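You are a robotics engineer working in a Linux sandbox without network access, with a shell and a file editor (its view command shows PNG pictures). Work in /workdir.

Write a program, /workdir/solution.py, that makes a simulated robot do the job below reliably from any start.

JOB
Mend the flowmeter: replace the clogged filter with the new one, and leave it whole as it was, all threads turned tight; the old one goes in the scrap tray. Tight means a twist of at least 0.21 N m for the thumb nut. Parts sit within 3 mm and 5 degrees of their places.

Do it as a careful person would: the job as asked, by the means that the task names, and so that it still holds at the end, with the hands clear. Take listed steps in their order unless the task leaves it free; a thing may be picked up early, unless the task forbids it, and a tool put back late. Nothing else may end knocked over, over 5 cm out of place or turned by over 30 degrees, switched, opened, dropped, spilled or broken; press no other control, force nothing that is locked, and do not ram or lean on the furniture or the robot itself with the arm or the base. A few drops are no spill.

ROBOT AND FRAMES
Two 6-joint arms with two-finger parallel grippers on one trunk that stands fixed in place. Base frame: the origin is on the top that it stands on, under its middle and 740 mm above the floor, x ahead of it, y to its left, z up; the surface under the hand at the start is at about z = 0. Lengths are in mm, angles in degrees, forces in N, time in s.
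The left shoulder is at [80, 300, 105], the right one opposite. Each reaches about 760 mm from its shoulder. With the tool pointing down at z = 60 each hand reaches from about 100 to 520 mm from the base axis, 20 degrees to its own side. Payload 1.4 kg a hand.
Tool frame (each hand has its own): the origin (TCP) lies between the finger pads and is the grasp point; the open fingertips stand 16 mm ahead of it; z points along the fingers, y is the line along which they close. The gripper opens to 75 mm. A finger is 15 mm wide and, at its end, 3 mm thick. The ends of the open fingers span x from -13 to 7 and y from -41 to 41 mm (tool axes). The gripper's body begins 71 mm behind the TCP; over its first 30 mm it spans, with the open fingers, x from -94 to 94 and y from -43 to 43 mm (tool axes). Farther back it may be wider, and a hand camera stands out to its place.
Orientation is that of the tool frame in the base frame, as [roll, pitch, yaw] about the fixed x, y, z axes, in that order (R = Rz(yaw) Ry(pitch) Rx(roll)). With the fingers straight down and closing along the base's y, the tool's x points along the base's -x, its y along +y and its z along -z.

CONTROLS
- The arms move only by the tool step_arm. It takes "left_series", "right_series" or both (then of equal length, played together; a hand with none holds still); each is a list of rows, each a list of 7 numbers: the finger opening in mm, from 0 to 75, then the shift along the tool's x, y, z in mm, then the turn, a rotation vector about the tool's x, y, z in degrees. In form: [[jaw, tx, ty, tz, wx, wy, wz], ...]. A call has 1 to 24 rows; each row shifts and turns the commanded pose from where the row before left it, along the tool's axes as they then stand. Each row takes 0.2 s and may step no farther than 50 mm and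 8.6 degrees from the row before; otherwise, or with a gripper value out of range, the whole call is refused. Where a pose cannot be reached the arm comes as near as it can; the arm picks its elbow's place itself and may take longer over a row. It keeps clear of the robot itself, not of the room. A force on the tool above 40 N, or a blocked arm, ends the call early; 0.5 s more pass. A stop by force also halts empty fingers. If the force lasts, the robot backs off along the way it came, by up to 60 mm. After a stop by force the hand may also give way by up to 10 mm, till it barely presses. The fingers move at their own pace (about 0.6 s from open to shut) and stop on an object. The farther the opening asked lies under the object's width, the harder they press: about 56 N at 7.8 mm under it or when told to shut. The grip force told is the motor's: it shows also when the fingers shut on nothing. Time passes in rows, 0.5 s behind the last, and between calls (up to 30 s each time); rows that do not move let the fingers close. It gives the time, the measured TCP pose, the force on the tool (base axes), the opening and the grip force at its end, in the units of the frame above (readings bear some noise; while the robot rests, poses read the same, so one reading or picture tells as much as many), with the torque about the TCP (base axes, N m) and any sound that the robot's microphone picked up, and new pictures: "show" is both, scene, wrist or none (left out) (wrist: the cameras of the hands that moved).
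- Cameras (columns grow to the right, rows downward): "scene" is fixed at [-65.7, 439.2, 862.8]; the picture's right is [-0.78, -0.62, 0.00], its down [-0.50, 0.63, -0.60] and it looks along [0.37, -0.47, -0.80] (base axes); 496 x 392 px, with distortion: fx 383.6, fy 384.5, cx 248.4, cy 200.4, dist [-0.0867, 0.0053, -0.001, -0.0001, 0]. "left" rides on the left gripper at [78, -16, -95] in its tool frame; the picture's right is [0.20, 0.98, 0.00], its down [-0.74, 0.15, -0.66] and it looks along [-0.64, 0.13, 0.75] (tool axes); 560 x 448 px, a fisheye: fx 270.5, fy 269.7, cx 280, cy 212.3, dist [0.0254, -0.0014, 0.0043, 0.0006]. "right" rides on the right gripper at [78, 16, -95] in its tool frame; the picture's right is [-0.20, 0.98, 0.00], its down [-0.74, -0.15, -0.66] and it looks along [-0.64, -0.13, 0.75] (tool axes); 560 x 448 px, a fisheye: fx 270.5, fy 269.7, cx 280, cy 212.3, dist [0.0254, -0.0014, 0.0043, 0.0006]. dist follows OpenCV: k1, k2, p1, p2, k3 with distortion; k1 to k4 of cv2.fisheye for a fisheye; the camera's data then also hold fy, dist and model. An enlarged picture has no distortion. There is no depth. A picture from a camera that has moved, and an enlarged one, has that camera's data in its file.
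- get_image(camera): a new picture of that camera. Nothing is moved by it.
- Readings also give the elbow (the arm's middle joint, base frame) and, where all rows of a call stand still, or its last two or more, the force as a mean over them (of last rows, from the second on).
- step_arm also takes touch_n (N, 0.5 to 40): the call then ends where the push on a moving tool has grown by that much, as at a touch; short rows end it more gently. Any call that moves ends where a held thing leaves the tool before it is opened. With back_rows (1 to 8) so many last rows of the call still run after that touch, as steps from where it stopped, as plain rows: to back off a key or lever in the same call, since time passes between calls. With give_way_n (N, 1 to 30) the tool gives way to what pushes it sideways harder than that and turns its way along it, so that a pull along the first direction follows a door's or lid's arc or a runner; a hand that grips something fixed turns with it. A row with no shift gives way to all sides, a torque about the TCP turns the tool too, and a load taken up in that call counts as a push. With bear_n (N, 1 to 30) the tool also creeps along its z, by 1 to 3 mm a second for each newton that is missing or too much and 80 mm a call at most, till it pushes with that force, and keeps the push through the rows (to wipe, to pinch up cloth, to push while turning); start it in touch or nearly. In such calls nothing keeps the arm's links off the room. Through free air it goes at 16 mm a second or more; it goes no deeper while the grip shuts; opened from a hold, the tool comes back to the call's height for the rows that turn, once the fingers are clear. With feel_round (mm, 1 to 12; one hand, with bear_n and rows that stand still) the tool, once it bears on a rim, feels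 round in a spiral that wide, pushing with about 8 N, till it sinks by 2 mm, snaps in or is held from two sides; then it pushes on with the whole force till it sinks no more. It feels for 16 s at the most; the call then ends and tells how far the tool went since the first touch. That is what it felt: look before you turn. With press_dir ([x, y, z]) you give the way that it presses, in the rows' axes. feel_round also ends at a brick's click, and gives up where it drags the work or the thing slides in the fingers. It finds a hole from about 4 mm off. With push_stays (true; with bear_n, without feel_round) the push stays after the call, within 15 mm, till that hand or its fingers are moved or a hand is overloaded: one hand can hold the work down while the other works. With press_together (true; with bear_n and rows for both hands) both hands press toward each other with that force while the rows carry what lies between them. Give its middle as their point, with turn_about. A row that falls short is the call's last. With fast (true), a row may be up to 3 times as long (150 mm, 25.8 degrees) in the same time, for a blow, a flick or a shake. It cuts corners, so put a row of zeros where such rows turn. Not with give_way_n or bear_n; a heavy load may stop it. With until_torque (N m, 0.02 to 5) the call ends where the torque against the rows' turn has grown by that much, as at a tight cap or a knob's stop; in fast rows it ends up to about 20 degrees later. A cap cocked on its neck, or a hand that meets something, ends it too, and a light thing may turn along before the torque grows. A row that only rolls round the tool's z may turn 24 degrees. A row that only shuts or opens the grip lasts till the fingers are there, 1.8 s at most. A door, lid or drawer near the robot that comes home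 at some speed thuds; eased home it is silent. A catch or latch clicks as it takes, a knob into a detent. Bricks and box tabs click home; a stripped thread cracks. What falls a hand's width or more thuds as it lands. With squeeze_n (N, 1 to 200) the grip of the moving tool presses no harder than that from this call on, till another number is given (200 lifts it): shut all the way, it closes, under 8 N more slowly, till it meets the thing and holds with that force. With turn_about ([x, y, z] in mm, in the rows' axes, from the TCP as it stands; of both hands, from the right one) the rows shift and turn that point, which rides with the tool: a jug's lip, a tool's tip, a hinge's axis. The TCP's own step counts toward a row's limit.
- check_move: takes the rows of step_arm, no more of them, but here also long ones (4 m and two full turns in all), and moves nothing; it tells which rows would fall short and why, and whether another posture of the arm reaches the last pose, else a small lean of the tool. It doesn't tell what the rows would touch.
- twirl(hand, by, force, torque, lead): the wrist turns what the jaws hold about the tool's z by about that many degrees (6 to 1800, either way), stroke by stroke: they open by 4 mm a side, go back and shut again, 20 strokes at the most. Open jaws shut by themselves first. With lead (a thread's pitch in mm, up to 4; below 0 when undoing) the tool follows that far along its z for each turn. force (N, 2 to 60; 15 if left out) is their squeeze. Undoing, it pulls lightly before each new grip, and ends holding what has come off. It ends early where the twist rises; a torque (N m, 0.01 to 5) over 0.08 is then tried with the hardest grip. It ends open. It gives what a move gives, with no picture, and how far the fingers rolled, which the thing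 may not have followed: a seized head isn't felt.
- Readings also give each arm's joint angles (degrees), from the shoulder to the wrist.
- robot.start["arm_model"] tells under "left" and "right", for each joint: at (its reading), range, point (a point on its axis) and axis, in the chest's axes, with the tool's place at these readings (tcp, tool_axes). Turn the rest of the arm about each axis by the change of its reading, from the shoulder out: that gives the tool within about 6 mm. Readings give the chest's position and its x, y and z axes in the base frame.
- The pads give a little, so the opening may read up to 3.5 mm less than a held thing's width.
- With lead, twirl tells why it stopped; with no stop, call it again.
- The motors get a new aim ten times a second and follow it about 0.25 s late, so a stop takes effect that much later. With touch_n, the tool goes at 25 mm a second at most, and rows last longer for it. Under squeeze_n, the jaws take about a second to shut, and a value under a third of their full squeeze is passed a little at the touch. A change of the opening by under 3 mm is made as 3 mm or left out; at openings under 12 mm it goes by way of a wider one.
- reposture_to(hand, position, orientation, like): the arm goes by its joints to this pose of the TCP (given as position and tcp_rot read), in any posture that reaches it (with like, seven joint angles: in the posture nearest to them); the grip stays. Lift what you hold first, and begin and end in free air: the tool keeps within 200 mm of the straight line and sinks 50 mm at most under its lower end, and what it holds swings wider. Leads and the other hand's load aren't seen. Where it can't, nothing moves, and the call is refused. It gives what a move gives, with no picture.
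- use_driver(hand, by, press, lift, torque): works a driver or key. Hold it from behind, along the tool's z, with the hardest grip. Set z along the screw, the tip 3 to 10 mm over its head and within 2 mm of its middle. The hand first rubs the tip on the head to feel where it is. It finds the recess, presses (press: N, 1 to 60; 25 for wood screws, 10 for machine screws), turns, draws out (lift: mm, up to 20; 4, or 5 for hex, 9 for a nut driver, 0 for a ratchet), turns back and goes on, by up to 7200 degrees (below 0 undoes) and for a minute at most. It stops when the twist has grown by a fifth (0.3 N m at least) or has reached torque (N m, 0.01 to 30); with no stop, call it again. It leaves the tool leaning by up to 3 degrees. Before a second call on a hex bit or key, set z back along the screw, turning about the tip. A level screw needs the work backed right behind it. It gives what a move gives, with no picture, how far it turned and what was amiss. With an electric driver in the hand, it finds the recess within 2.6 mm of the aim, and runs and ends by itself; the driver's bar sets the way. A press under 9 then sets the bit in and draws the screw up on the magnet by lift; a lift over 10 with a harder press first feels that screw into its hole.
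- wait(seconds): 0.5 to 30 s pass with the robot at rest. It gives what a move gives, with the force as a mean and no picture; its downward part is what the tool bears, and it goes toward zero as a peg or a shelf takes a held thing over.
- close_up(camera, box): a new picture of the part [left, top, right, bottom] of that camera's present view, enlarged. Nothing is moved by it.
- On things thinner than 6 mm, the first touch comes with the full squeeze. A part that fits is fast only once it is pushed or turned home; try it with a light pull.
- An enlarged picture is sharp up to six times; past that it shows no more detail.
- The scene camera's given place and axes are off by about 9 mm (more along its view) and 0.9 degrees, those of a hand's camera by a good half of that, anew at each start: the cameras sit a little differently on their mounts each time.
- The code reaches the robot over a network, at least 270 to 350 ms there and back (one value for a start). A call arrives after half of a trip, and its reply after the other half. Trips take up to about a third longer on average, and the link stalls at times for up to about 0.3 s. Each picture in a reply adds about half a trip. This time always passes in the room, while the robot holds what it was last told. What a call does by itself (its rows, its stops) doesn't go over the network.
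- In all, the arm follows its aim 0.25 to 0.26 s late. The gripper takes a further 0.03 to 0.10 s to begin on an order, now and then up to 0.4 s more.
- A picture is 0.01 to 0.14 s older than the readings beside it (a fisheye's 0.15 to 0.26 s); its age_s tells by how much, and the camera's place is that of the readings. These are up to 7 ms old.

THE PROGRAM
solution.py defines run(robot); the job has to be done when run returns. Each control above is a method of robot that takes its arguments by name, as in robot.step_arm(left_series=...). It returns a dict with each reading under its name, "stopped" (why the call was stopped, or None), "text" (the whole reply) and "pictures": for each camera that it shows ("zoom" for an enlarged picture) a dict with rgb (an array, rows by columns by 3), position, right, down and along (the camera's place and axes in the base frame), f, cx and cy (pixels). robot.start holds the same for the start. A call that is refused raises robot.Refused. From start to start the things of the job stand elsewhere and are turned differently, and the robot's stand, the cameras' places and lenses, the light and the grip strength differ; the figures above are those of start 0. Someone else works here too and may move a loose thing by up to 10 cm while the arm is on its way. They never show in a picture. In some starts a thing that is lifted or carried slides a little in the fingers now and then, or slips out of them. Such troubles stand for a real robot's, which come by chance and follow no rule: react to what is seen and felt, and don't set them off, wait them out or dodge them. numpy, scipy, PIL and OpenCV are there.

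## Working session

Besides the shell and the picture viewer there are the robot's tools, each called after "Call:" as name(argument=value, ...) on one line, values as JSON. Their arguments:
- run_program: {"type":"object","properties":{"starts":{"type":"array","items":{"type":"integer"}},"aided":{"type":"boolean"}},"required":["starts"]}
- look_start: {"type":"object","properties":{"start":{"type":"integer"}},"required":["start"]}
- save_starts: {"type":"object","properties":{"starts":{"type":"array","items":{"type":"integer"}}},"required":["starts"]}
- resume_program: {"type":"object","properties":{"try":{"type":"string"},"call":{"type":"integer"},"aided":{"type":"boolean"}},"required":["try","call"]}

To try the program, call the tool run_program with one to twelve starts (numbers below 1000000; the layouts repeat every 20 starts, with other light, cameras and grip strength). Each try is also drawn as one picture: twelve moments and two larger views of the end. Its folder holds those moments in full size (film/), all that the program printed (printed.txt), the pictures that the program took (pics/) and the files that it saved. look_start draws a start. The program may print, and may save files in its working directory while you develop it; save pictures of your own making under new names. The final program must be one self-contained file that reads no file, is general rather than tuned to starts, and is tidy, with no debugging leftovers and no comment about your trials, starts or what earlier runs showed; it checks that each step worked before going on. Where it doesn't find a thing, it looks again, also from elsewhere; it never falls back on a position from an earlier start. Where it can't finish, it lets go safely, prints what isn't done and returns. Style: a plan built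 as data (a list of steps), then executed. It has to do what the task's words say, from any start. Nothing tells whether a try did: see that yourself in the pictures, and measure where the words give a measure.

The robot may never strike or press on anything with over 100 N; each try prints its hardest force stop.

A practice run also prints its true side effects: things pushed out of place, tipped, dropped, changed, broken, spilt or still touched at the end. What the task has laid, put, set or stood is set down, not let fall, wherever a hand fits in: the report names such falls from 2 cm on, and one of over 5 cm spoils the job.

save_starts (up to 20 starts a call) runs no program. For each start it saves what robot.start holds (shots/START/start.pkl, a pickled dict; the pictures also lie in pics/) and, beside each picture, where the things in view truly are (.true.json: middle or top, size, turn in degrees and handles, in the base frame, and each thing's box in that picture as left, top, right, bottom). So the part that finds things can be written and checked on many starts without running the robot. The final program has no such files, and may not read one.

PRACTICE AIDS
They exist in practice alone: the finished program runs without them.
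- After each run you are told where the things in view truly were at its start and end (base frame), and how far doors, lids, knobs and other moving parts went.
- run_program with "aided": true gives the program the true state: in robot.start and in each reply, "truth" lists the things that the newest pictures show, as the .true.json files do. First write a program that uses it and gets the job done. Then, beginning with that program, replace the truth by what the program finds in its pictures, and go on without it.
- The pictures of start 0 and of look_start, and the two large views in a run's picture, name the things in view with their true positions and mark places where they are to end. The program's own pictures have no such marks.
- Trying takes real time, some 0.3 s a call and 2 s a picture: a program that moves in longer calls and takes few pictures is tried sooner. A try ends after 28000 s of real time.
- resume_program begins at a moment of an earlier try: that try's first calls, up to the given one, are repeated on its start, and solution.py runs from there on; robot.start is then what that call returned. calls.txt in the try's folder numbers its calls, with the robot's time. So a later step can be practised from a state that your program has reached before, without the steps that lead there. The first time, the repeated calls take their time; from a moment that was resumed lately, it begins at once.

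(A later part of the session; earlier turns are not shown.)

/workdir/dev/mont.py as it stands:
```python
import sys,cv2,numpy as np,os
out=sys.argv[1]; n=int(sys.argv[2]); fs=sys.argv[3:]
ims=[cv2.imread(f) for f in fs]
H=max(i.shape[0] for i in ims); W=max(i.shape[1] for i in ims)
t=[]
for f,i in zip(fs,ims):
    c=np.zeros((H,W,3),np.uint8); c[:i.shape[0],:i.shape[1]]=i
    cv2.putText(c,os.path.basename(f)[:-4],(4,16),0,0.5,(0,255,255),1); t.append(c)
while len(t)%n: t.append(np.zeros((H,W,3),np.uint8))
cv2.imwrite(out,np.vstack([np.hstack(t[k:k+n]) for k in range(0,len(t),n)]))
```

View /workdir/view/a.png

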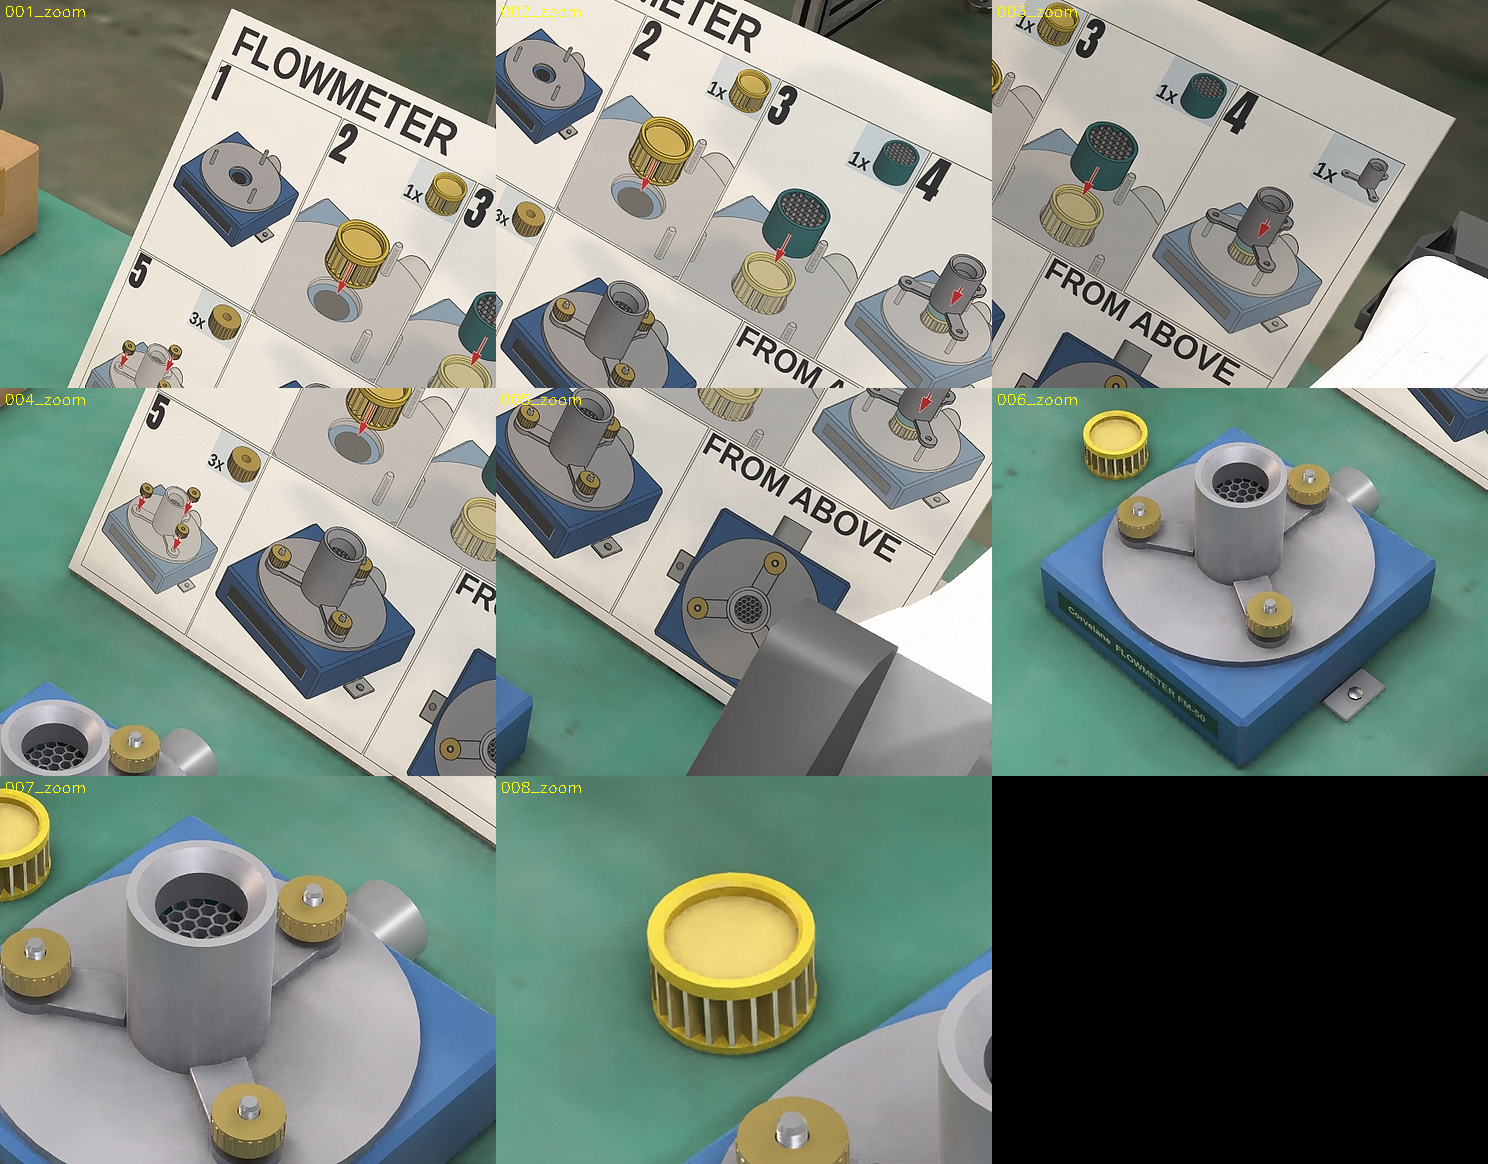

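```bash
cd /workdir
cat > solution.py <<'E'
import numpy as np, cv2, os, sys
from scipy.spatial.transform import Rotation as Rot
def show(r,h='left'):
    print(r['time_s'], r[h+'_position'], r[h+'_tcp_rot'], r[h+'_wrist_force'], r[h+'_torque'], r[h+'_finger_gap'], r[h+'_joint angles'], r['stopped'])
def run(robot):
    print(os.getcwd(), sys.version)
    print(robot.start['truth'])
    show(robot.start)
    for i in range(2):
        r=robot.step_arm(left_series=[[75,0,0,0,0,0,0]]*2); show(r)
    print(r['text'])
    for box in ([110,40,260,160],):
        r=robot.close_up(camera='scene',box=box)
    for d in ([0,0,-40],[0,0,-40],[0,0,1],[0,0,1],[0,0,1],[0,0,1],[0,0,2],[0,0,2],[0,0,2],[0,0,2],[0,0,2],[0,0,-2],[0,0,-2],[0,0,-2],[0,0,-2],[0,0,-2],[0,0,-2],
              [1,0,0],[1,0,0],[1,0,0],[1,0,0],[1,0,0],[1,0,0],[-1,0,0],[-1,0,0],[-1,0,0],[-1,0,0],[-1,0,0],[-1,0,0],[-1,0,0],[-1,0,0],
              [0,1,0],[0,1,0],[0,1,0],[0,1,0],[0,1,0],[0,1,0],[0,-1,0],[0,-1,0],[0,-1,0],[0,-1,0],[0,-1,0],[0,-1,0],[0,-1,0],[0,-1,0]):
        r=robot.step_arm(left_series=[[75,*d,0,0,0]]); print(d,end=' '); show(r)
    r=robot.wait(seconds=2); show(r)
    print(robot.check_move(left_series=[[75,-300,0,0,0,0,0]]))
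    r=robot.step_arm(left_series=[[75,0,0,0,0,0,15]]*6,show='both'); show(r)
    r=robot.close_up(camera='scene',box=[110,10,290,150])
    r=robot.step_arm(left_series=[[75,0,0,0,0,0,-15]]*9,show='both'); show(r)
    r=robot.close_up(camera='scene',box=[110,10,290,150])
    r=robot.step_arm(left_series=[[0,0,0,0,0,0,-15]]*3,show='both'); show(r)
    r=robot.close_up(camera='scene',box=[110,10,290,150])
    r=robot.close_up(camera='left',box=[200,100,360,228])
    print(r['text'], {k:(v if k!='rgb' else v.shape) for k,v in r['pictures']['zoom'].items()})
E
```

```text
(no output)
```

Call:
run_program(starts=[8], aided=true)

```text
start 8: the program ran to its end; ended at 62 s after 57 calls; force stops 0; side effects: none; picture: runs/004_start8/film.png
truly, at the start (base frame, mm): new filter middle [402.0, 216.0, 14.0], turned 87.0 degrees; flow straightener middle [360.0, 50.0, 91.0], turned -90.0 degrees; inlet nozzle middle [377.0, 50.0, 93.0], turned -90.0 degrees; thumb nut middle [428.0, 50.0, 70.0], turned -90.0 degrees; thumb nut middle [326.0, 109.0, 70.0], turned -90.0 degrees; thumb nut middle [326.0, -9.0, 70.0], turned -90.0 degrees; scrap top [350.0, -247.0, 4.0], turned -86.0 degrees; scrap tray middle [350.0, -247.0, 20.0], turned -86.0 degrees; calculator middle [690.0, -290.0, 10.0], turned -84.0 degrees; notebook middle [640.0, -480.0, 7.0], turned -104.0 degrees; carton middle [680.0, 520.0, 40.0], turned -85.0 degrees; leaflet middle [667.0, 30.0, 133.0], turned -93.0 degrees
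truly, at the end (base frame, mm): new filter middle [402.0, 216.0, 14.0], turned 87.0 degrees; flow straightener middle [360.0, 50.0, 91.0], turned -90.0 degrees; inlet nozzle middle [377.0, 50.0, 93.0], turned -90.0 degrees; thumb nut middle [428.0, 50.0, 70.0], turned -90.0 degrees; thumb nut middle [326.0, 109.0, 70.0], turned -90.0 degrees; thumb nut middle [326.0, -9.0, 70.0], turned -90.0 degrees; scrap top [350.0, -247.0, 4.0], turned -86.0 degrees; scrap tray middle [350.0, -247.0, 20.0], turned -86.0 degrees; calculator middle [690.0, -290.0, 10.0], turned -84.0 degrees; notebook middle [640.0, -480.0, 7.0], turned -104.0 degrees; leaflet middle [667.0, 30.0, 133.0], turned -93.0 degrees; carton middle [680.0, 520.0, 40.0], turned -85.0 degrees
 fall short': 'row 1 (row 1: joint 4 at its end (1 is at the shoulder); short by 291.0 mm and 0.0 degrees; no clear posture reaches the last pose from here)', 'truth': [{'name': 'new filter', 'centre': [402.0, 216.0, 14.0], 'size': [48.0, 48.0, 28.0], 'yaw': 87.0, 'tilt': 0, 'foot_top_z': [0.0, 28.0]}, {'name': 'flow straightener', 'centre': [360.0, 50.0, 91.0], 'size': [48.0, 48.0, 34.0], 'yaw': -90.0, 'tilt': 0, 'foot_top_z': [74.0, 108.0]}, {'name': 'inlet nozzle', 'centre': [377.0, 50.0, 93.0], 'size': [146.0, 130.0, 74.0], 'yaw': -90.0, 'tilt': 0, 'foot_top_z': [56.0, 130.0]}, {'name': 'thumb nut', 'centre': [428.0, 50.0, 70.0], 'size': [28.0, 28.0, 16.0], 'yaw': -90.0, 'tilt': 0, 'foot_top_z': [62.0, 78.0]}, {'name': 'thumb nut', 'centre': [326.0, 109.0, 70.0], 'size': [28.0, 28.0, 16.0], 'yaw': -90.0, 'tilt': 0, 'foot_top_z': [62.0, 78.0]}, {'name': 'thumb nut', 'centre': [326.0, -9.0, 70.0], 'size': [28.0, 28.0, 16.0], 'yaw': -90.0, 'tilt': 0, 'foot_top_z': [62.0, 78.0]}, {'name': 'scrap', 'top': [350.0, -247.0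, 4.0], 'size': [142.0, 112.0], 'yaw': -86.0}, {'name': 'scrap tray', 'centre': [350.0, -247.0, 20.0], 'size': [158.0, 128.0, 40.0], 'yaw': -86.0, 'tilt': 0, 'foot_top_z': [0.0, 40.0]}, {'name': 'calculator', 'centre': [690.0, -290.0, 10.0], 'size': [100.0, 145.0, 20.0], 'yaw': -84.0, 'tilt': 0, 'foot_top_z': [0.0, 20.0]}, {'name': 'notebook', 'centre': [640.0, -480.0, 7.0], 'size': [155.0, 210.0, 13.0], 'yaw': -104.0, 'tilt': 0, 'foot_top_z': [0.0, 13.0]}, {'name': 'carton', 'centre': [680.0, 520.0, 40.0], 'size': [200.0, 140.0, 80.0], 'yaw': -85.0, 'tilt': 0, 'foot_top_z': [0.0, 80.0]}, {'name': 'leaflet', 'centre': [667.0, 30.0, 133.0], 'size': [420.0, 193.0, 265.0], 'yaw': -93.0, 'tilt': 0, 'foot_top_z': [0.0, 265.0]}], 'pictures': {}}
54.5 [399.1, 297.2, 145.9] [-179.1, 0.0, 90.4] [1.7, -0.4, -0.2] [0.07, -0.03, 0.01] 74.9 [7.8, 16.7, 0.0, 80.6, 83.5, 89.8, -81.8] None
57.9 [400.2, 294.7, 145.4] [179.1, -0.6, -135.2] [-1.8, 0.1, -1.8] [-0.01, -0.01, -0.03] 74.9 [-3.8, 24.0, 0.0, 70.8, 86.2, 90.3, 41.0] None
60.3 [399.1, 295.1, 146.3] [179.0, -0.1, -90.1] [-3.5, -0.4, -2.8] [0.01, -0.04, -0.05] 0.0 [-6.6, 16.5, 0.0, 80.9, 83.6, 90.1, 83.3] None
3.21 times; it has an f, cx and cy of its own {'position': array([418.3, 216.7, 241.4]), 'right': array([-0.9796, -0.2004,  0.0132]), 'down': array([-0.1423,  0.7394,  0.6581]), 'along': array([-0.1416,  0.6428, -0.7528]), 'f': 869.2, 'cx': 279.8, 'cy': 450.8, 'age_s': 0.224, 'rgb': (560, 560, 3)}
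```

```bash
cd /workdir; cut -c1-260 runs/004_start8/printed.txt | head -80; ls runs/004_start8/pics | grep png | tr '\n' ' '; python3 dev/mont.py view/a.png 3 runs/004_start8/pics/*zoom*.png runs/004_start8/pics/0[5-9]*left.png
```

```text
/workdir/runs/004_start8 3.13.15 (main, Aug  5 2026, 12:25:43) [GCC 15.3.0]
[{'name': 'new filter', 'centre': [402.0, 216.0, 14.0], 'size': [48.0, 48.0, 28.0], 'yaw': 87.0, 'tilt': 0, 'foot_top_z': [0.0, 28.0]}, {'name': 'flow straightener', 'centre': [360.0, 50.0, 91.0], 'size': [48.0, 48.0, 34.0], 'yaw': -90.0, 'tilt': 0, 'foot_top_
0.0 [398.2, 296.9, 111.9] [-180.0, -0.9, -179.9] [-0.6, -0.4, 0.7] [0.05, -0.01, -0.01] 74.9 [0.4, 25.6, 0.0, 76.3, 79.1, 90.0, 0.5] None
1.1 [398.2, 296.9, 111.9] [-180.0, -0.9, -179.9] [0.8, -0.5, 0.6] [-0.01, 0.0, -0.01] 74.9 [0.4, 25.6, 0.0, 76.3, 79.1, 90.0, 0.5] None
2.3 [398.2, 296.9, 111.9] [-180.0, -0.9, -179.9] [0.1, -0.1, -0.3] [-0.01, -0.01, -0.02] 74.9 [0.4, 25.6, 0.0, 76.3, 79.1, 90.0, 0.5] None
time_s: 2.3
left_position: [398.2, 296.9, 111.9]
left_tcp_rot: [-180.0, -0.9, -179.9]
left_wrist_force: [0.1, -0.1, -0.3]
left_mean force: [-0.39, -0.3, -0.1]
left_torque: [-0.01, -0.01, -0.02]
left_finger_gap: 74.9
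left_grasp_force: 0.0
left_joint angles: [0.4, 25.6, 0.0, 76.3, 79.1, 90.0, 0.5]
left_elbow: [194.0, 299.0, 343.0]
right_position: [398.7, -296.6, 118.7]
right_tcp_rot: [179.7, -1.7, 179.9]
right_wrist_force: [0.4, -0.7, 0.3]
right_mean force: [0.27, -0.2, 0.05]
right_torque: [0.01, 0.01, 0.01]
right_finger_gap: 74.9
right_grasp_force: 0.1
right_joint angles: [0.4, 26.6, 0.0, 73.4, 81.7, 89.7, 0.5]
right_elbow: [197.8, -299.1, 341.0]
left joints allow a turn about the tool's z of: [120.0, -120.0]
chest position: [-0.0, 0.1, 105.1]
chest axes: [[1.0, 0.0, 0.0], [0.0, 1.0, 0.0], [0.0, 0.0, 1.0]]
[0, 0, -40] 3.8 [398.7, 297.2, 150.9] [-180.0, -0.2, 180.0] [1.2, 0.2, 0.5] [0.0, 0.02, 0.0] 74.9 [0.4, 26.1, 0.0, 66.5, 87.6, 90.0, 0.4] None
[0, 0, -40] 4.8 [398.9, 298.1, 150.8] [-180.0, -0.2, 180.0] [0.1, 0.6, 0.0] [0.01, 0.06, -0.02] 74.9 [0.3, 26.2, 0.0, 66.4, 87.7, 90.0, 0.3] None
[0, 0, 1] 5.8 [397.9, 297.8, 149.7] [-180.0, -0.5, -180.0] [0.1, -0.5, 1.1] [0.0, 0.04, 0.04] 74.9 [0.3, 26.2, 0.0, 66.7, 87.6, 90.0, 0.3] None
[0, 0, 1] 6.9 [398.2, 297.5, 148.8] [-180.0, -0.5, -180.0] [0.8, -0.9, 1.3] [-0.04, 0.0, -0.01] 74.9 [0.4, 26.2, 0.0, 66.9, 87.4, 90.0, 0.3] None
[0, 0, 1] 7.9 [398.6, 297.2, 147.1] [-180.0, -0.5, 179.9] [0.1, -0.2, -0.3] [0.0, 0.03, -0.01] 74.9 [0.4, 26.2, 0.0, 67.3, 87.1, 90.0, 0.3] None
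[0, 0, 1] 9.0 [397.8, 296.6, 144.5] [180.0, -0.7, 179.8] [3.8, -0.2, 1.5] [0.01, 0.03, 0.02] 74.9 [0.5, 26.1, 0.0, 68.1, 86.5, 90.0, 0.4] None
[0, 0, 2] 10.1 [398.1, 297.5, 142.1] [-180.0, -0.8, 179.9] [1.2, -0.4, 0.3] [0.01, 0.01, 0.01] 74.9 [0.4, 26.1, 0.0, 68.5, 86.1, 90.0, 0.3] None
[0, 0, 2] 11.1 [397.6, 297.2, 139.6] [-180.0, -0.9, 179.9] [1.4, -0.4, 0.9] [-0.03, 0.04, -0.01] 74.9 [0.4, 26.1, 0.0, 69.2, 85.6, 90.0, 0.3] None
[0, 0, 2] 12.1 [397.0, 297.1, 138.2] [-180.0, -0.9, 179.9] [-1.9, -0.5, -0.8] [0.01, 0.01, -0.03] 74.9 [0.4, 25.9, 0.0, 69.8, 85.2, 90.0, 0.3] None
[0, 0, 2] 13.1 [397.9, 297.3, 136.6] [180.0, -0.7, 179.9] [-1.2, -0.4, -0.2] [0.01, 0.05, -0.02] 74.9 [0.4, 25.9, 0.0, 70.2, 84.7, 90.0, 0.3] None
[0, 0, 2] 14.1 [397.6, 297.2, 133.5] [180.0, -0.9, 179.9] [1.6, -0.7, 0.8] [0.0, 0.0, 0.0] 74.9 [0.4, 25.7, 0.0, 71.1, 84.0, 90.0, 0.3] None
[0, 0, -2] 15.2 [397.7, 297.4, 135.0] [180.0, -0.7, 179.9] [0.7, 0.3, 0.1] [0.01, 0.0, 0.0] 74.9 [0.4, 25.7, 0.0, 70.8, 84.2, 90.0, 0.3] None
[0, 0, -2] 16.1 [398.1, 297.2, 136.7] [180.0, -0.6, 179.9] [-1.0, -0.2, -0.9] [0.01, -0.05, 0.01] 74.9 [0.4, 25.7, 0.0, 70.4, 84.5, 90.0, 0.4] None
[0, 0, -2] 17.2 [398.4, 296.8, 139.6] [180.0, -0.5, 179.9] [-3.8, -0.2, -2.0] [0.04, -0.03, -0.02] 74.9 [0.5, 25.8, 0.0, 69.6, 85.1, 90.0, 0.3] None
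[0, 0, -2] 18.2 [398.8, 297.0, 142.0] [180.0, -0.3, 179.9] [-0.3, 0.2, -0.9] [0.01, -0.02, 0.0] 74.9 [0.4, 25.8, 0.0, 69.0, 85.5, 90.0, 0.3] None
[0, 0, -2] 19.2 [398.4, 297.4, 143.8] [180.0, -0.3, -180.0] [-1.7, -0.4, -1.2] [-0.01, 0.0, 0.0] 74.9 [0.3, 25.8, 0.0, 68.6, 85.9, 90.0, 0.3] None
[0, 0, -2] 20.3 [398.5, 296.6, 146.8] [-180.0, -0.1, 179.8] [-1.9, 0.5, -1.6] [0.02, 0.01, -0.03] 74.9 [0.5, 25.8, 0.0, 67.9, 86.5, 90.0, 0.4] None
[1, 0, 0] 21.3 [398.8, 297.0, 146.8] [-180.0, 0.0, 179.9] [0.2, -0.3, 0.2] [0.02, -0.02, 0.0] 74.9 [0.4, 25.8, 0.0, 67.9, 86.4, 90.0, 0.3] None
[1, 0, 0] 22.3 [397.3, 297.2, 145.5] [180.0, -0.4, 179.9] [0.7, -0.1, -0.3] [-0.02, -0.01, 0.01] 74.9 [0.4, 25.7, 0.0, 68.3, 86.4, 90.0, 0.3] None
[1, 0, 0] 23.3 [396.2, 297.2, 145.1] [-180.0, -0.6, 180.0] [1.6, -0.9, 0.0] [0.04, 0.0, 0.01] 74.9 [0.4, 25.6, 0.0, 68.7, 86.4, 90.0, 0.3] None
[1, 0, 0] 24.3 [396.1, 297.1, 145.4] [-180.0, -0.6, 179.9] [0.6, 0.4, 0.4] [-0.02, -0.01, 0.0] 74.9 [0.4, 25.5, 0.0, 68.7, 86.4, 90.0, 0.3] None
[1, 0, 0] 25.4 [394.5, 297.8, 145.4] [-180.0, -0.6, 180.0] [4.1, 0.1, 1.0] [0.0, 0.02, -0.01] 74.9 [0.3, 25.2, 0.0, 69.2, 86.3, 90.0, 0.3] None
[1, 0, 0] 26.4 [392.8, 297.4, 144.9] [180.0, -0.8, 179.9] [0.1, 0.3, 0.4] [-0.05, -0.02, -0.01] 74.9 [0.4, 24.9, 0.0, 69.7, 86.2, 90.0, 0.3] None
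[-1, 0, 0] 27.5 [392.6, 297.7, 144.9] [180.0, -0.9, 180.0] [0.5, 0.0, -0.7] [0.02, 0.01, -0.01] 74.9 [0.3, 24.9, 0.0, 69.7, 86.3, 90.0, 0.3] None
[-1, 0, 0] 28.6 [393.6, 297.6, 146.1] [180.0, -0.6, 179.9] [-0.9, 0.6, -1.2] [-0.04, 0.0, -0.02] 74.9 [0.4, 24.9, 0.0, 69.4, 86.3, 90.0, 0.3] None
[-1, 0, 0] 29.6 [395.0, 297.6, 147.4] [-180.0, -0.2, -180.0] [-1.6, -0.8, -0.1] [-0.01, 0.01, -0.02] 74.9 [0.4, 24.9, 0.0, 69.0, 86.2, 90.0, 0.3] None
[-1, 0, 0] 30.6 [395.0, 297.6, 147.4] [-180.0, -0.2, -180.0] [-0.9, -0.8, -0.5] [-0.03, -0.03, 0.01] 74.9 [0.4, 24.9, 0.0, 69.0, 86.2, 90.0, 0.3] None
[-1, 0, 0] 31.6 [397.2, 297.3, 146.9] [-180.0, -0.1, 179.9] [-1.2, -0.1, -0.8] [0.01, -0.02, -0.02] 74.9 [0.4, 25.3, 0.0, 68.5, 86.3, 90.0, 0.4] None
[-1, 0, 0] 32.7 [398.5, 297.2, 147.4] [-180.0, -0.1, 179.9] [-1.4, -0.5, -0.8] [0.02, 0.0, -0.01] 74.9 [0.4, 25.8, 0.0, 67.8, 86.6, 90.0, 0.4] None
[-1, 0, 0] 33.7 [398.6, 297.2, 147.4] [-180.0, -0.1, 179.9] [-1.1, 0.0, -0.6] [-0.05, 0.01, -0.01] 74.9 [0.4, 25.8, 0.0, 67.8, 86.5, 90.0, 0.4] None
[-1, 0, 0] 34.7 [400.4, 297.1, 146.7] [-180.0, -0.1, 179.9] [-1.1, -0.2, -0.4] [0.01, 0.0, 0.02] 74.9 [0.4, 26.2, 0.0, 67.3, 86.6, 90.0, 0.4] None
[0, 1, 0] 35.7 [400.4, 297.6, 147.1] [-180.0, -0.1, -180.0] [-1.0, 0.1, -2.1] [-0.01, -0.02, -0.04] 74.9 [0.3, 26.2, 0.0, 67.1, 86.7, 90.0, 0.4] None
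[0, 1, 0] 36.8 [400.6, 298.7, 147.4] [-180.0, 0.0, 180.0] [-1.0, -0.2, -0.8] [-0.02, -0.01, -0.01] 74.9 [0.2, 26.3, 0.0, 67.0, 86.8, 90.0, 0.2] None
[0, 1, 0] 37.9 [400.7, 299.9, 147.5] [-180.0, 0.0, -179.9] [0.1, 0.6, 0.1] [0.0, 0.01, -0.01] 74.9 [0.0, 26.3, 0.0, 67.0, 86.8, 90.0, 0.0] None
[0, 1, 0] 38.9 [400.6, 299.8, 147.5] [-180.0, 0.0, -179.9] [-0.2, -0.8, -0.1] [-0.02, 0.0, 0.01] 74.9 [0.0, 26.3, 0.0, 67.0, 86.8, 90.0, 0.1] None
[0, 1, 0] 39.9 [400.1, 301.3, 147.8] [-180.0, -0.2, -179.9] [-1.4, -0.6, -0.5] [0.04, 0.03, 0.02] 74.9 [-0.2, 26.3, 0.0, 66.9, 87.0, 90.0, -0.1] None
[0, 1, 0] 41.0 [400.7, 302.5, 147.7] [-180.0, -0.2, -179.9] [-1.8, -1.6, -0.9] [0.01, -0.01, 0.02] 74.9 [-0.4, 26.4, 0.0, 66.8, 87.0, 90.0, -0.3] None
[0, -1, 0] 42.0 [400.6, 302.2, 147.9] [-180.0, -0.2, 180.0] [-0.9, 0.3, -1.4] [-0.03, 0.0, 0.0] 74.9 [-0.3, 26.4, 0.0, 66.7, 87.1, 90.0, -0.3] None
[0, -1, 0] 43.0 [400.7, 301.8, 147.9] [-180.0, -0.1, 180.0] [-0.2, 0.3, 0.0] [0.0, -0.02, 0.05] 74.9 [-0.3, 26.4, 0.0, 66.7, 87.0, 90.0, -0.3] None
[0, -1, 0] 44.0 [400.6, 301.1, 148.1] [-180.0, -0.1, 179.9] [0.0, 0.7, 0.4] [0.0, 0.01, 0.01] 74.9 [-0.2, 26.4, 0.0, 66.7, 87.0, 90.0, -0.3] None
[0, -1, 0] 45.1 [400.5, 300.6, 148.0] [-180.0, -0.1, 179.9] [-0.4, 0.9, -0.3] [0.02, -0.01, -0.02] 74.9 [-0.1, 26.4, 0.0, 66.7, 87.1, 90.0, -0.1] None
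[0, -1, 0] 46.1 [400.6, 300.7, 148.0] [-180.0, -0.1, 179.9] [-1.3, 1.2, 0.1] [-0.03, 0.0, -0.03] 74.9 [-0.1, 26.4, 0.0, 66.7, 87.0, 90.0, -0.1] None
[0, -1, 0] 47.1 [400.7, 299.5, 148.2] [-180.0, -0.1, 180.0] [0.3, 0.6, -0.3] [-0.02, -0.01, -0.03] 74.9 [0.1, 26.3, 0.0, 66.7, 87.0, 90.0, 0.0] None
[0, -1, 0] 48.2 [400.6, 298.5, 148.2] [-180.0, -0.1, 179.9] [1.1, -0.3, -0.4] [0.0, 0.03, 0.01] 74.9 [0.2, 26.4, 0.0, 66.7, 87.0, 90.0, 0.2] None
[0, -1, 0] 49.2 [400.3, 296.3, 148.0] [-180.0, -0.2, 179.9] [-0.9, 1.0, -0.9] [0.01, -0.05, -0.01] 74.9 [0.5, 26.4, 0.0, 66.7, 87.0, 90.0, 0.5] None
52.0 [400.4, 296.3, 148.1] [-180.0, -0.1, 179.9] [-0.1, -0.2, -1.1] [0.01, -0.03, -0.03] 74.9 [0.5, 26.4, 0.0, 66.7, 87.0, 90.0, 0.5] None
{'stopped': None, 'text': 'left hand would fall short: row 1 (row 1: joint 4 at its end (1 is at the shoulder); short by 291.0 mm and 0.0 degrees; no clear posture reaches the last pose from here)', 'left hand would fall short': 'row 1 (row 1: joint 4 at its e
54.5 [399.1, 297.2, 145.9] [-179.1, 0.0, 90.4] [1.7, -0.4, -0.2] [0.07, -0.03, 0.01] 74.9 [7.8, 16.7, 0.0, 80.6, 83.5, 89.8, -81.8] None
57.9 [400.2, 294.7, 145.4] [179.1, -0.6, -135.2] [-1.8, 0.1, -1.8] [-0.01, -0.01, -0.03] 74.9 [-3.8, 24.0, 0.0, 70.8, 86.2, 90.3, 41.0] None
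60.3 [399.1, 295.1, 146.3] [179.0, -0.1, -90.1] [-3.5, -0.4, -2.8] [0.01, -0.04, -0.05] 0.0 [-6.6, 16.5, 0.0, 80.9, 83.6, 90.1, 83.3] None
3.21 times; it has an f, cx and cy of its own {'position': array([418.3, 216.7, 241.4]), 'right': array([-0.9796, -0.2004,  0.0132]), 'down': array([-0.1423,  0.7394,  0.6581]), 'along': array([-0.1416,  0.6428, -0.7528]), 'f': 869.2, 'cx': 279.8, 'cy': 450.8,
000_left.png 000_right.png 000_scene.png 003_zoom.png 061_left.png 061_scene.png 062_zoom.png 063_left.png 063_scene.png 064_zoom.png 065_left.png 065_scene.png 066_zoom.png 067_zoom.png 
```

View /workdir/view/a.png

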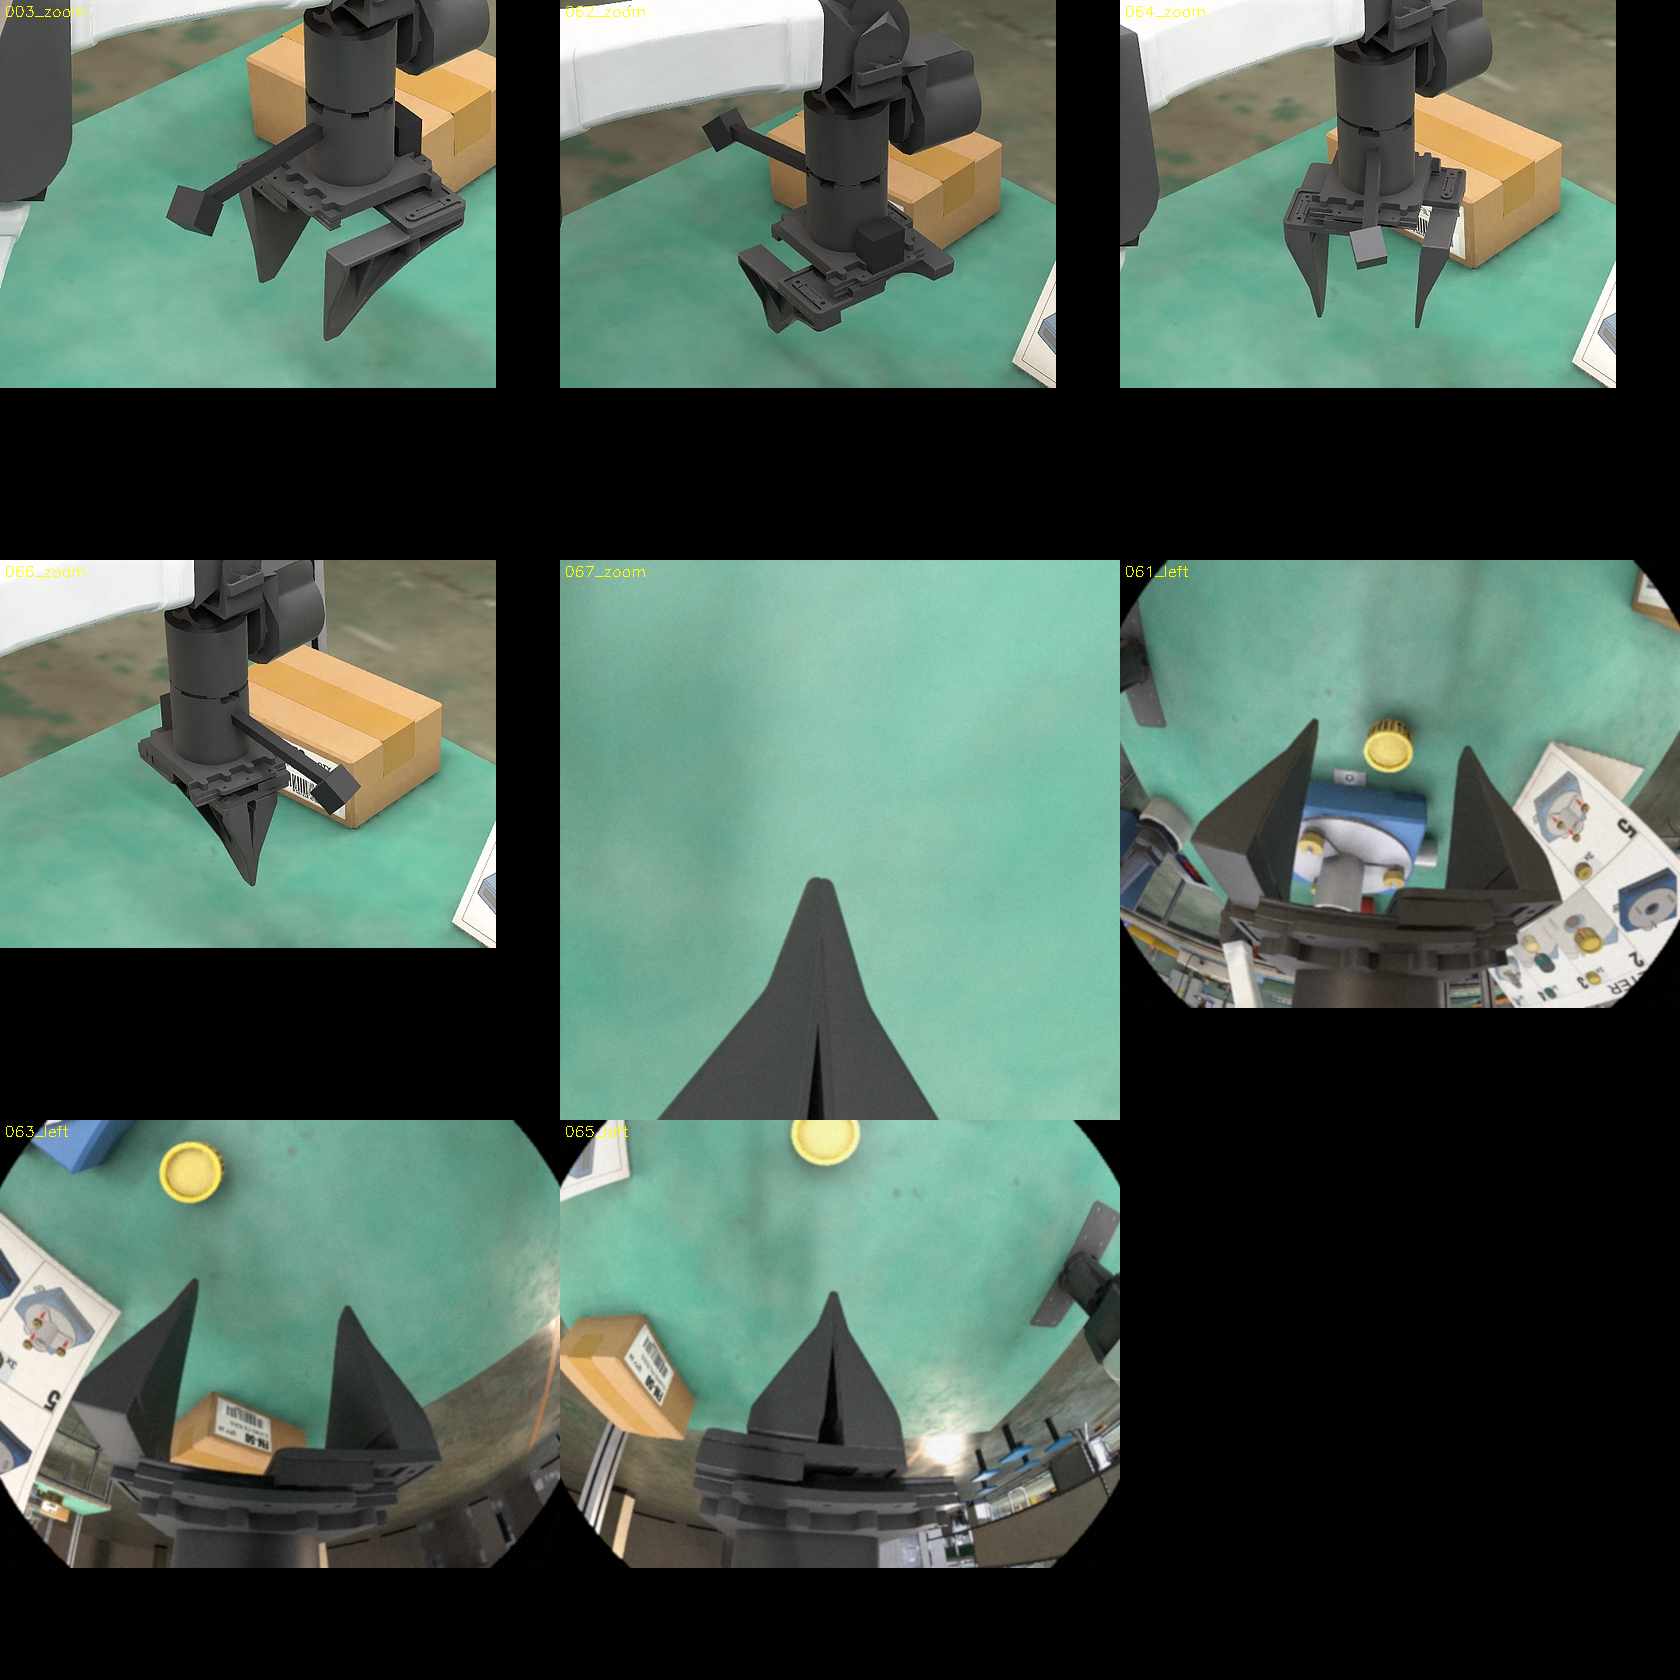

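```bash
cd /workdir
cat > dev/kin.py <<'E'
import numpy as np
from scipy.spatial.transform import Rotation as Rot
def rv(v): return Rot.from_rotvec(v).as_matrix()
def se3(R=None,p=None):
    T=np.eye(4)
    if R is not None: T[:3,:3]=R
    if p is not None: T[:3,3]=p
    return T
def inv(T): return se3(T[:3,:3].T,-T[:3,:3].T@T[:3,3])
def Rz(d): 
    c,s=np.cos(np.radians(d)),np.sin(np.radians(d)); return np.array([[c,-s,0],[s,c,0],[0,0,1.]])
def Ry(d): 
    c,s=np.cos(np.radians(d)),np.sin(np.radians(d)); return np.array([[c,0,s],[0,1.,0],[-s,0,c]])
def Rx(d): 
    c,s=np.cos(np.radians(d)),np.sin(np.radians(d)); return np.array([[1.,0,0],[0,c,-s],[0,s,c]])
def tool(p,heading,tilt): return se3(Rz(heading)@Ry(180-tilt),p)
BASE={'left':np.array([60,300,105.]),'right':np.array([60,-300,105.])}
# canonical joints: a (yaw, ccw), b (shoulder), c (elbow), d (wrist pitch), e (wrist yaw, 0=straight), f (roll)
LO=np.array([-148,-88,2,-88,-88,-118.]); HI=np.array([148,118,175,88,88,118.])
def canon(hand,j):
    s=1 if hand=='right' else -1
    return np.array([s*j[0],j[1],j[3],j[4],s*(j[5]-90),s*j[6]])
def fk(hand,q):
    R=Rz(q[0]); p=BASE[hand]+R[:,0]*20
    R=R@Ry(q[1]); p=p+R[:,2]*264
    R=R@Ry(q[2]); p=p+R@[-60,0,245]
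    R=R@Ry(q[3]); p=p+R[:,2]*74
    R=R@Rx(q[4])@Rz(q[5]); p=p+R@[44,0,166.3]
    return se3(R,p)
def ik(hand,T):
    R=T[:3,:3]; w=T[:3,3]-R@[44,0,166.3]-BASE[hand]
    a=np.degrees(np.arctan2(w[1],w[0])); w=Rz(-a)@w; M=Rz(-a)@R
    e=np.degrees(np.arcsin(np.clip(-M[1,2],-1,1))); s=np.degrees(np.arctan2(M[0,2],M[2,2]))%360
    N=(Ry(s)@Rx(e)).T@M; f=np.degrees(np.arctan2(N[1,0],N[0,0]))
    u=w-Ry(s)[:,2]*74-[20,0,0]; L2=np.hypot(60,245); D=np.hypot(u[0],u[2])
    k=(D*D-264**2-L2**2)/(2*264*L2)
    if abs(k)>1: return None
    g=np.arccos(k); b=np.degrees(np.arctan2(u[0],u[2])-np.arctan2(L2*np.sin(g),264+L2*np.cos(g)))
    c=np.degrees(g+np.arctan2(60,245))
    return np.array([a,b,c,s-b-c,e,f])
def margin(hand,T):
    q=ik(hand,T)
    if q is None: return -99
    return min((q-LO).min(),(HI-q).min(),(q[2]-25)/2)
def meas(r,h): return se3(Rot.from_euler('xyz',r[h+'_tcp_rot'],degrees=True).as_matrix(),r[h+'_position'])
E
cat > dev/t1.py <<'E'
import sys; sys.path.insert(0,'dev')
from kin import *
import pickle
np.set_printoptions(precision=2,suppress=True,linewidth=160)
for s in (0,1,14):
    st=pickle.load(open(f'shots/{s}/start.pkl','rb'))
    for h in ('left','right'):
        print(h,ik(h,meas(st,h)),canon(h,st['arm_model'][h]['at']))
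for p,r,j in (([399.1, 297.2, 145.9],[-179.1, 0.0, 90.4],[7.8, 16.7, 0.0, 80.6, 83.5, 89.8, -81.8]),([400.2, 294.7, 145.4],[179.1, -0.6, -135.2],[-3.8, 24.0, 0.0, 70.8, 86.2, 90.3, 41.0])):
    print(ik('left',meas({'left_position':p,'left_tcp_rot':r},'left')),canon('left',j))
print('min tilt for margin 3, radial heading')
for z in (15,60,80,105,130,160,180,200,230):
    row=[]
    for r in (140,166,206,250,300,350,400,424,447,474,500,540,580):
        t=[t for t in range(0,70) if margin('left',tool([60+r,300,z],0,t))>3]
        row.append(t[0] if t else -1)
    print(z,row)
print('stroke range at z=105')
for t in (0,8,12,15,20):
    row=[]
    for r in (166,206,250,300,350,400,424,447,474):
        ok=[a for a in range(-130,131,2) if margin('left',tool([60+r,300,105],a,t))>2]
        row.append((ok[0],ok[-1],len(ok)*2) if ok else None)
    print(t,row)
E
python3 dev/t1.py
```

```text
left [-0.45 25.71 74.63 80.75  0.41 -0.45] [-0.43 25.66 74.68 80.73  0.42 -0.39]
right [ 0.35 26.47 73.53 81.5  -0.31  0.45] [ 0.38 26.5  73.5  81.54 -0.3   0.45]
left [ 0.07 25.75 76.56 79.09  0.2  -0.03] [ 0.07 25.71 76.64 79.    0.21 -0.02]
right [ 0.45 26.67 73.66 81.27 -0.1   0.15] [ 0.45 26.61 73.78 81.19 -0.09  0.2 ]
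left [-0.52  4.56 98.37 77.57  0.01 -0.72] [-0.5   4.56 98.42 77.56  0.02 -0.69]
right [ 0.39 25.95 72.63 82.71 -0.31  0.49] [ 0.4  25.95 72.66 82.71 -0.27  0.47]
[-7.79 16.66 80.67 83.56  0.13 81.81] [-7.8 16.7 80.6 83.5  0.2 81.8]
[  3.83  24.03  70.83  86.19  -0.29 -40.97] [  3.8  24.   70.8  86.2  -0.3 -41. ]
min tilt for margin 3, radial heading
15 [0, 0, 0, 0, 0, 0, 0, 0, 0, 3, 9, 19, 28]
60 [0, 0, 0, 0, 0, 0, 0, 0, 2, 7, 13, 22, 31]
80 [0, 0, 0, 0, 0, 0, 0, 1, 4, 9, 15, 24, 33]
105 [0, 0, 0, 0, 0, 0, 1, 4, 8, 12, 18, 27, 35]
130 [0, 0, 0, 0, 0, 0, 5, 8, 11, 16, 21, 30, 38]
160 [3, 0, 0, 0, 1, 5, 10, 13, 16, 20, 25, 33, 41]
180 [11, 7, 5, 4, 6, 9, 13, 16, 19, 23, 28, 36, 44]
200 [18, 14, 10, 9, 10, 13, 17, 19, 22, 26, 31, 39, 47]
230 [27, 23, 18, 16, 16, 18, 22, 24, 27, 31, 36, 43, 51]
stroke range at z=105
0 [(-128, 128, 258), (-126, 126, 254), (-124, 124, 250), (-122, 122, 246), (-122, 122, 246), (-120, 120, 228), (-120, 120, 112), (-120, 120, 48), None]
8 [(-122, 122, 246), (-120, 120, 242), (-118, 118, 238), (-118, 118, 238), (-118, 118, 238), (-118, 118, 238), (-118, 118, 238), (-70, 70, 142), None]
12 [(-118, 118, 238), (-116, 116, 234), (-116, 116, 234), (-116, 116, 234), (-116, 116, 234), (-116, 116, 234), (-102, 102, 206), (-80, 80, 162), (-32, 32, 66)]
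15 [(-114, 114, 230), (-114, 114, 230), (-114, 114, 230), (-114, 114, 230), (-114, 114, 230), (-110, 110, 222), (-96, 96, 194), (-82, 82, 166), (-58, 58, 118)]
20 [(-108, 108, 218), (-110, 110, 222), (-110, 110, 222), (-110, 110, 222), (-112, 112, 226), (-102, 102, 206), (-92, 92, 186), (-84, 84, 170), (-68, 68, 138)]
```

```bash
cd /workdir; cat > dev/x.py <<'E'
import pickle, time
from kin import *
np.set_printoptions(precision=1,suppress=True,linewidth=200)
class Arm:
    def __init__(s,robot,hand):
        s.robot=robot; s.h=hand; s.r=robot.start; s.jaw=75; s.log=[]; s.t0=time.time()
    @property
    def T(s): return meas(s.r,s.h)
    def rows(s,poses,start=None):
        out=[]; P=s.T if start is None else start
        for Q in poses:
            D=inv(P)@Q; out.append([s.jaw,*D[:3,3],*np.degrees(Rot.from_matrix(D[:3,:3]).as_rotvec())]); P=Q
        return [[float(v) for v in r] for r in out]
    def send(s,rows,**kw):
        for k in range(0,len(rows),24):
            s.r=s.robot.step_arm(**{s.h+'_series':rows[k:k+24]},**kw)
            if s.r['stopped']: print('STOP',s.r['stopped']); break
    def go(s,T,step=35,**kw):
        a=ik(s.h,s.T); b=ik(s.h,T); assert b is not None and margin(s.h,T)>-1,(b,T)
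        for n in range(1,200):
            P=[fk(s.h,a+(b-a)*k/n) for k in range(1,n+1)]
            R=np.array(s.rows(P))
            if np.linalg.norm(R[:,1:4],axis=1).max()<step and np.linalg.norm(R[:,4:],axis=1).max()<8.4: break
        s.send(R.tolist(),**kw)
    def line(s,T,step=20,**kw):
        A=s.T; w=Rot.from_matrix(T[:3,:3]@A[:3,:3].T).as_rotvec()
        n=int(max(np.linalg.norm(T[:3,3]-A[:3,3])/step,np.degrees(np.linalg.norm(w))/8)+1)
        s.send(s.rows([se3(rv(w*k/n)@A[:3,:3],A[:3,3]+(T[:3,3]-A[:3,3])*k/n) for k in range(1,n+1)]),**kw)
    def grip(s,jaw,**kw):
        s.jaw=jaw; s.send([[jaw,0,0,0,0,0,0]],**kw)
    def snap(s,tag='',box=None,cam=None):
        cam=cam or s.h
        r=s.robot.get_image(camera=cam) if box is None else s.robot.close_up(camera=cam,box=[int(b) for b in box])
        p=list(r['pictures'].values())[0]
        s.log.append(dict(tag=tag,pic=p,cam=cam,hand=s.h,T=s.T,gap=s.r[s.h+'_finger_gap'],truth=r.get('truth'),zoom=box is not None))
        return p
    def show(s,tag=''):
        r=s.r;h=s.h
        print(tag,r['time_s'],'real %.0f'%(time.time()-s.t0),r[h+'_position'],r[h+'_tcp_rot'],'F',r[h+'_wrist_force'],r[h+'_torque'],'gap',r[h+'_finger_gap'],r[h+'_grasp_force'],r['stopped'])
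    def save(s): pickle.dump(s.log,open(f'log_{s.h}.pkl','wb'))
def azim(h,p): return np.degrees(np.arctan2(p[1]-BASE[h][1],p[0]-BASE[h][0]))
def easy(h,p,rel=0,t0=0):
    for t in range(t0,60):
        T=tool(p,azim(h,p)+rel,t)
        if margin(h,T)>3: return T
def thing(tr,name): return [t for t in tr if t['name']==name]
def proj(pic,X):
    X=np.atleast_2d(X); d=(X-pic['position'])@np.array([pic['right'],pic['down'],pic['along']]).T
    fy=pic.get('fy',pic['f'])
    if pic.get('model')=='fisheye':
        r=np.hypot(d[:,0],d[:,1]); t=np.arctan2(r,d[:,2]); k=pic['dist']
        m=t*(1+k[0]*t**2+k[1]*t**4+k[2]*t**6+k[3]*t**8)/np.maximum(r,1e-9); x,y=d[:,0]*m,d[:,1]*m
    else:
        x,y=d[:,0]/d[:,2],d[:,1]/d[:,2]
        if 'dist' in pic:
            k=pic['dist']; r2=x*x+y*y; m=1+k[0]*r2+k[1]*r2**2+k[4]*r2**3
            x,y=x*m+2*k[2]*x*y+k[3]*(r2+2*x*x),y*m+k[2]*(r2+2*y*y)+2*k[3]*x*y
    return np.c_[x*pic['f']+pic['cx'],y*fy+pic['cy']]
E
cat > solution.py <<'E'
import sys; sys.path.insert(0,'/workdir/dev')
from x import *
def run(robot):
    A=Arm(robot,'left'); h='left'
    c=np.array(thing(robot.start['truth'],'flow straightener')[0]['centre']); c[2]=0
    A.go(easy(h,[330,300,190]))
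    az=azim(h,c); u=Rz(az)[:,0]; v=Rz(az)[:,1]
    for du,dv,z,rel,t0 in [(-60,0,190,0,0),(-100,0,160,0,0),(-60,0,230,0,25),(-30,0,180,0,0),(0,0,180,0,0),(-40,-50,180,50,0),(0,-60,170,80,0),(-40,-80,200,50,0),(-80,0,200,0,0),(-40,50,180,-50,0),(0,60,170,-80,0),(-40,80,200,-50,0),(-100,0,120,0,0),(-110,0,90,0,10),(-100,0,160,0,0),(-60,0,190,0,0)]:
        T=easy(h,c+u*du+v*dv+[0,0,z],rel,t0)
        if T is None: print('no',du,dv,z,rel); continue
        A.go(T); A.show(str((du,dv,z,rel)))
        p=A.snap('v'); m=proj(p,c+[0,0,70])[0]
        A.snap('z',box=[max(m[0]-130,0),max(m[1]-130,0),min(m[0]+130,560),min(m[1]+130,448)])
    A.go(easy(h,[330,300,150]))
    for g in (75,60,45,30,15,0):
        A.grip(g); A.snap('g'); A.snap('gz',box=[150,110,410,370])
    A.show(); A.save()
E
```

```text
(no output)
```

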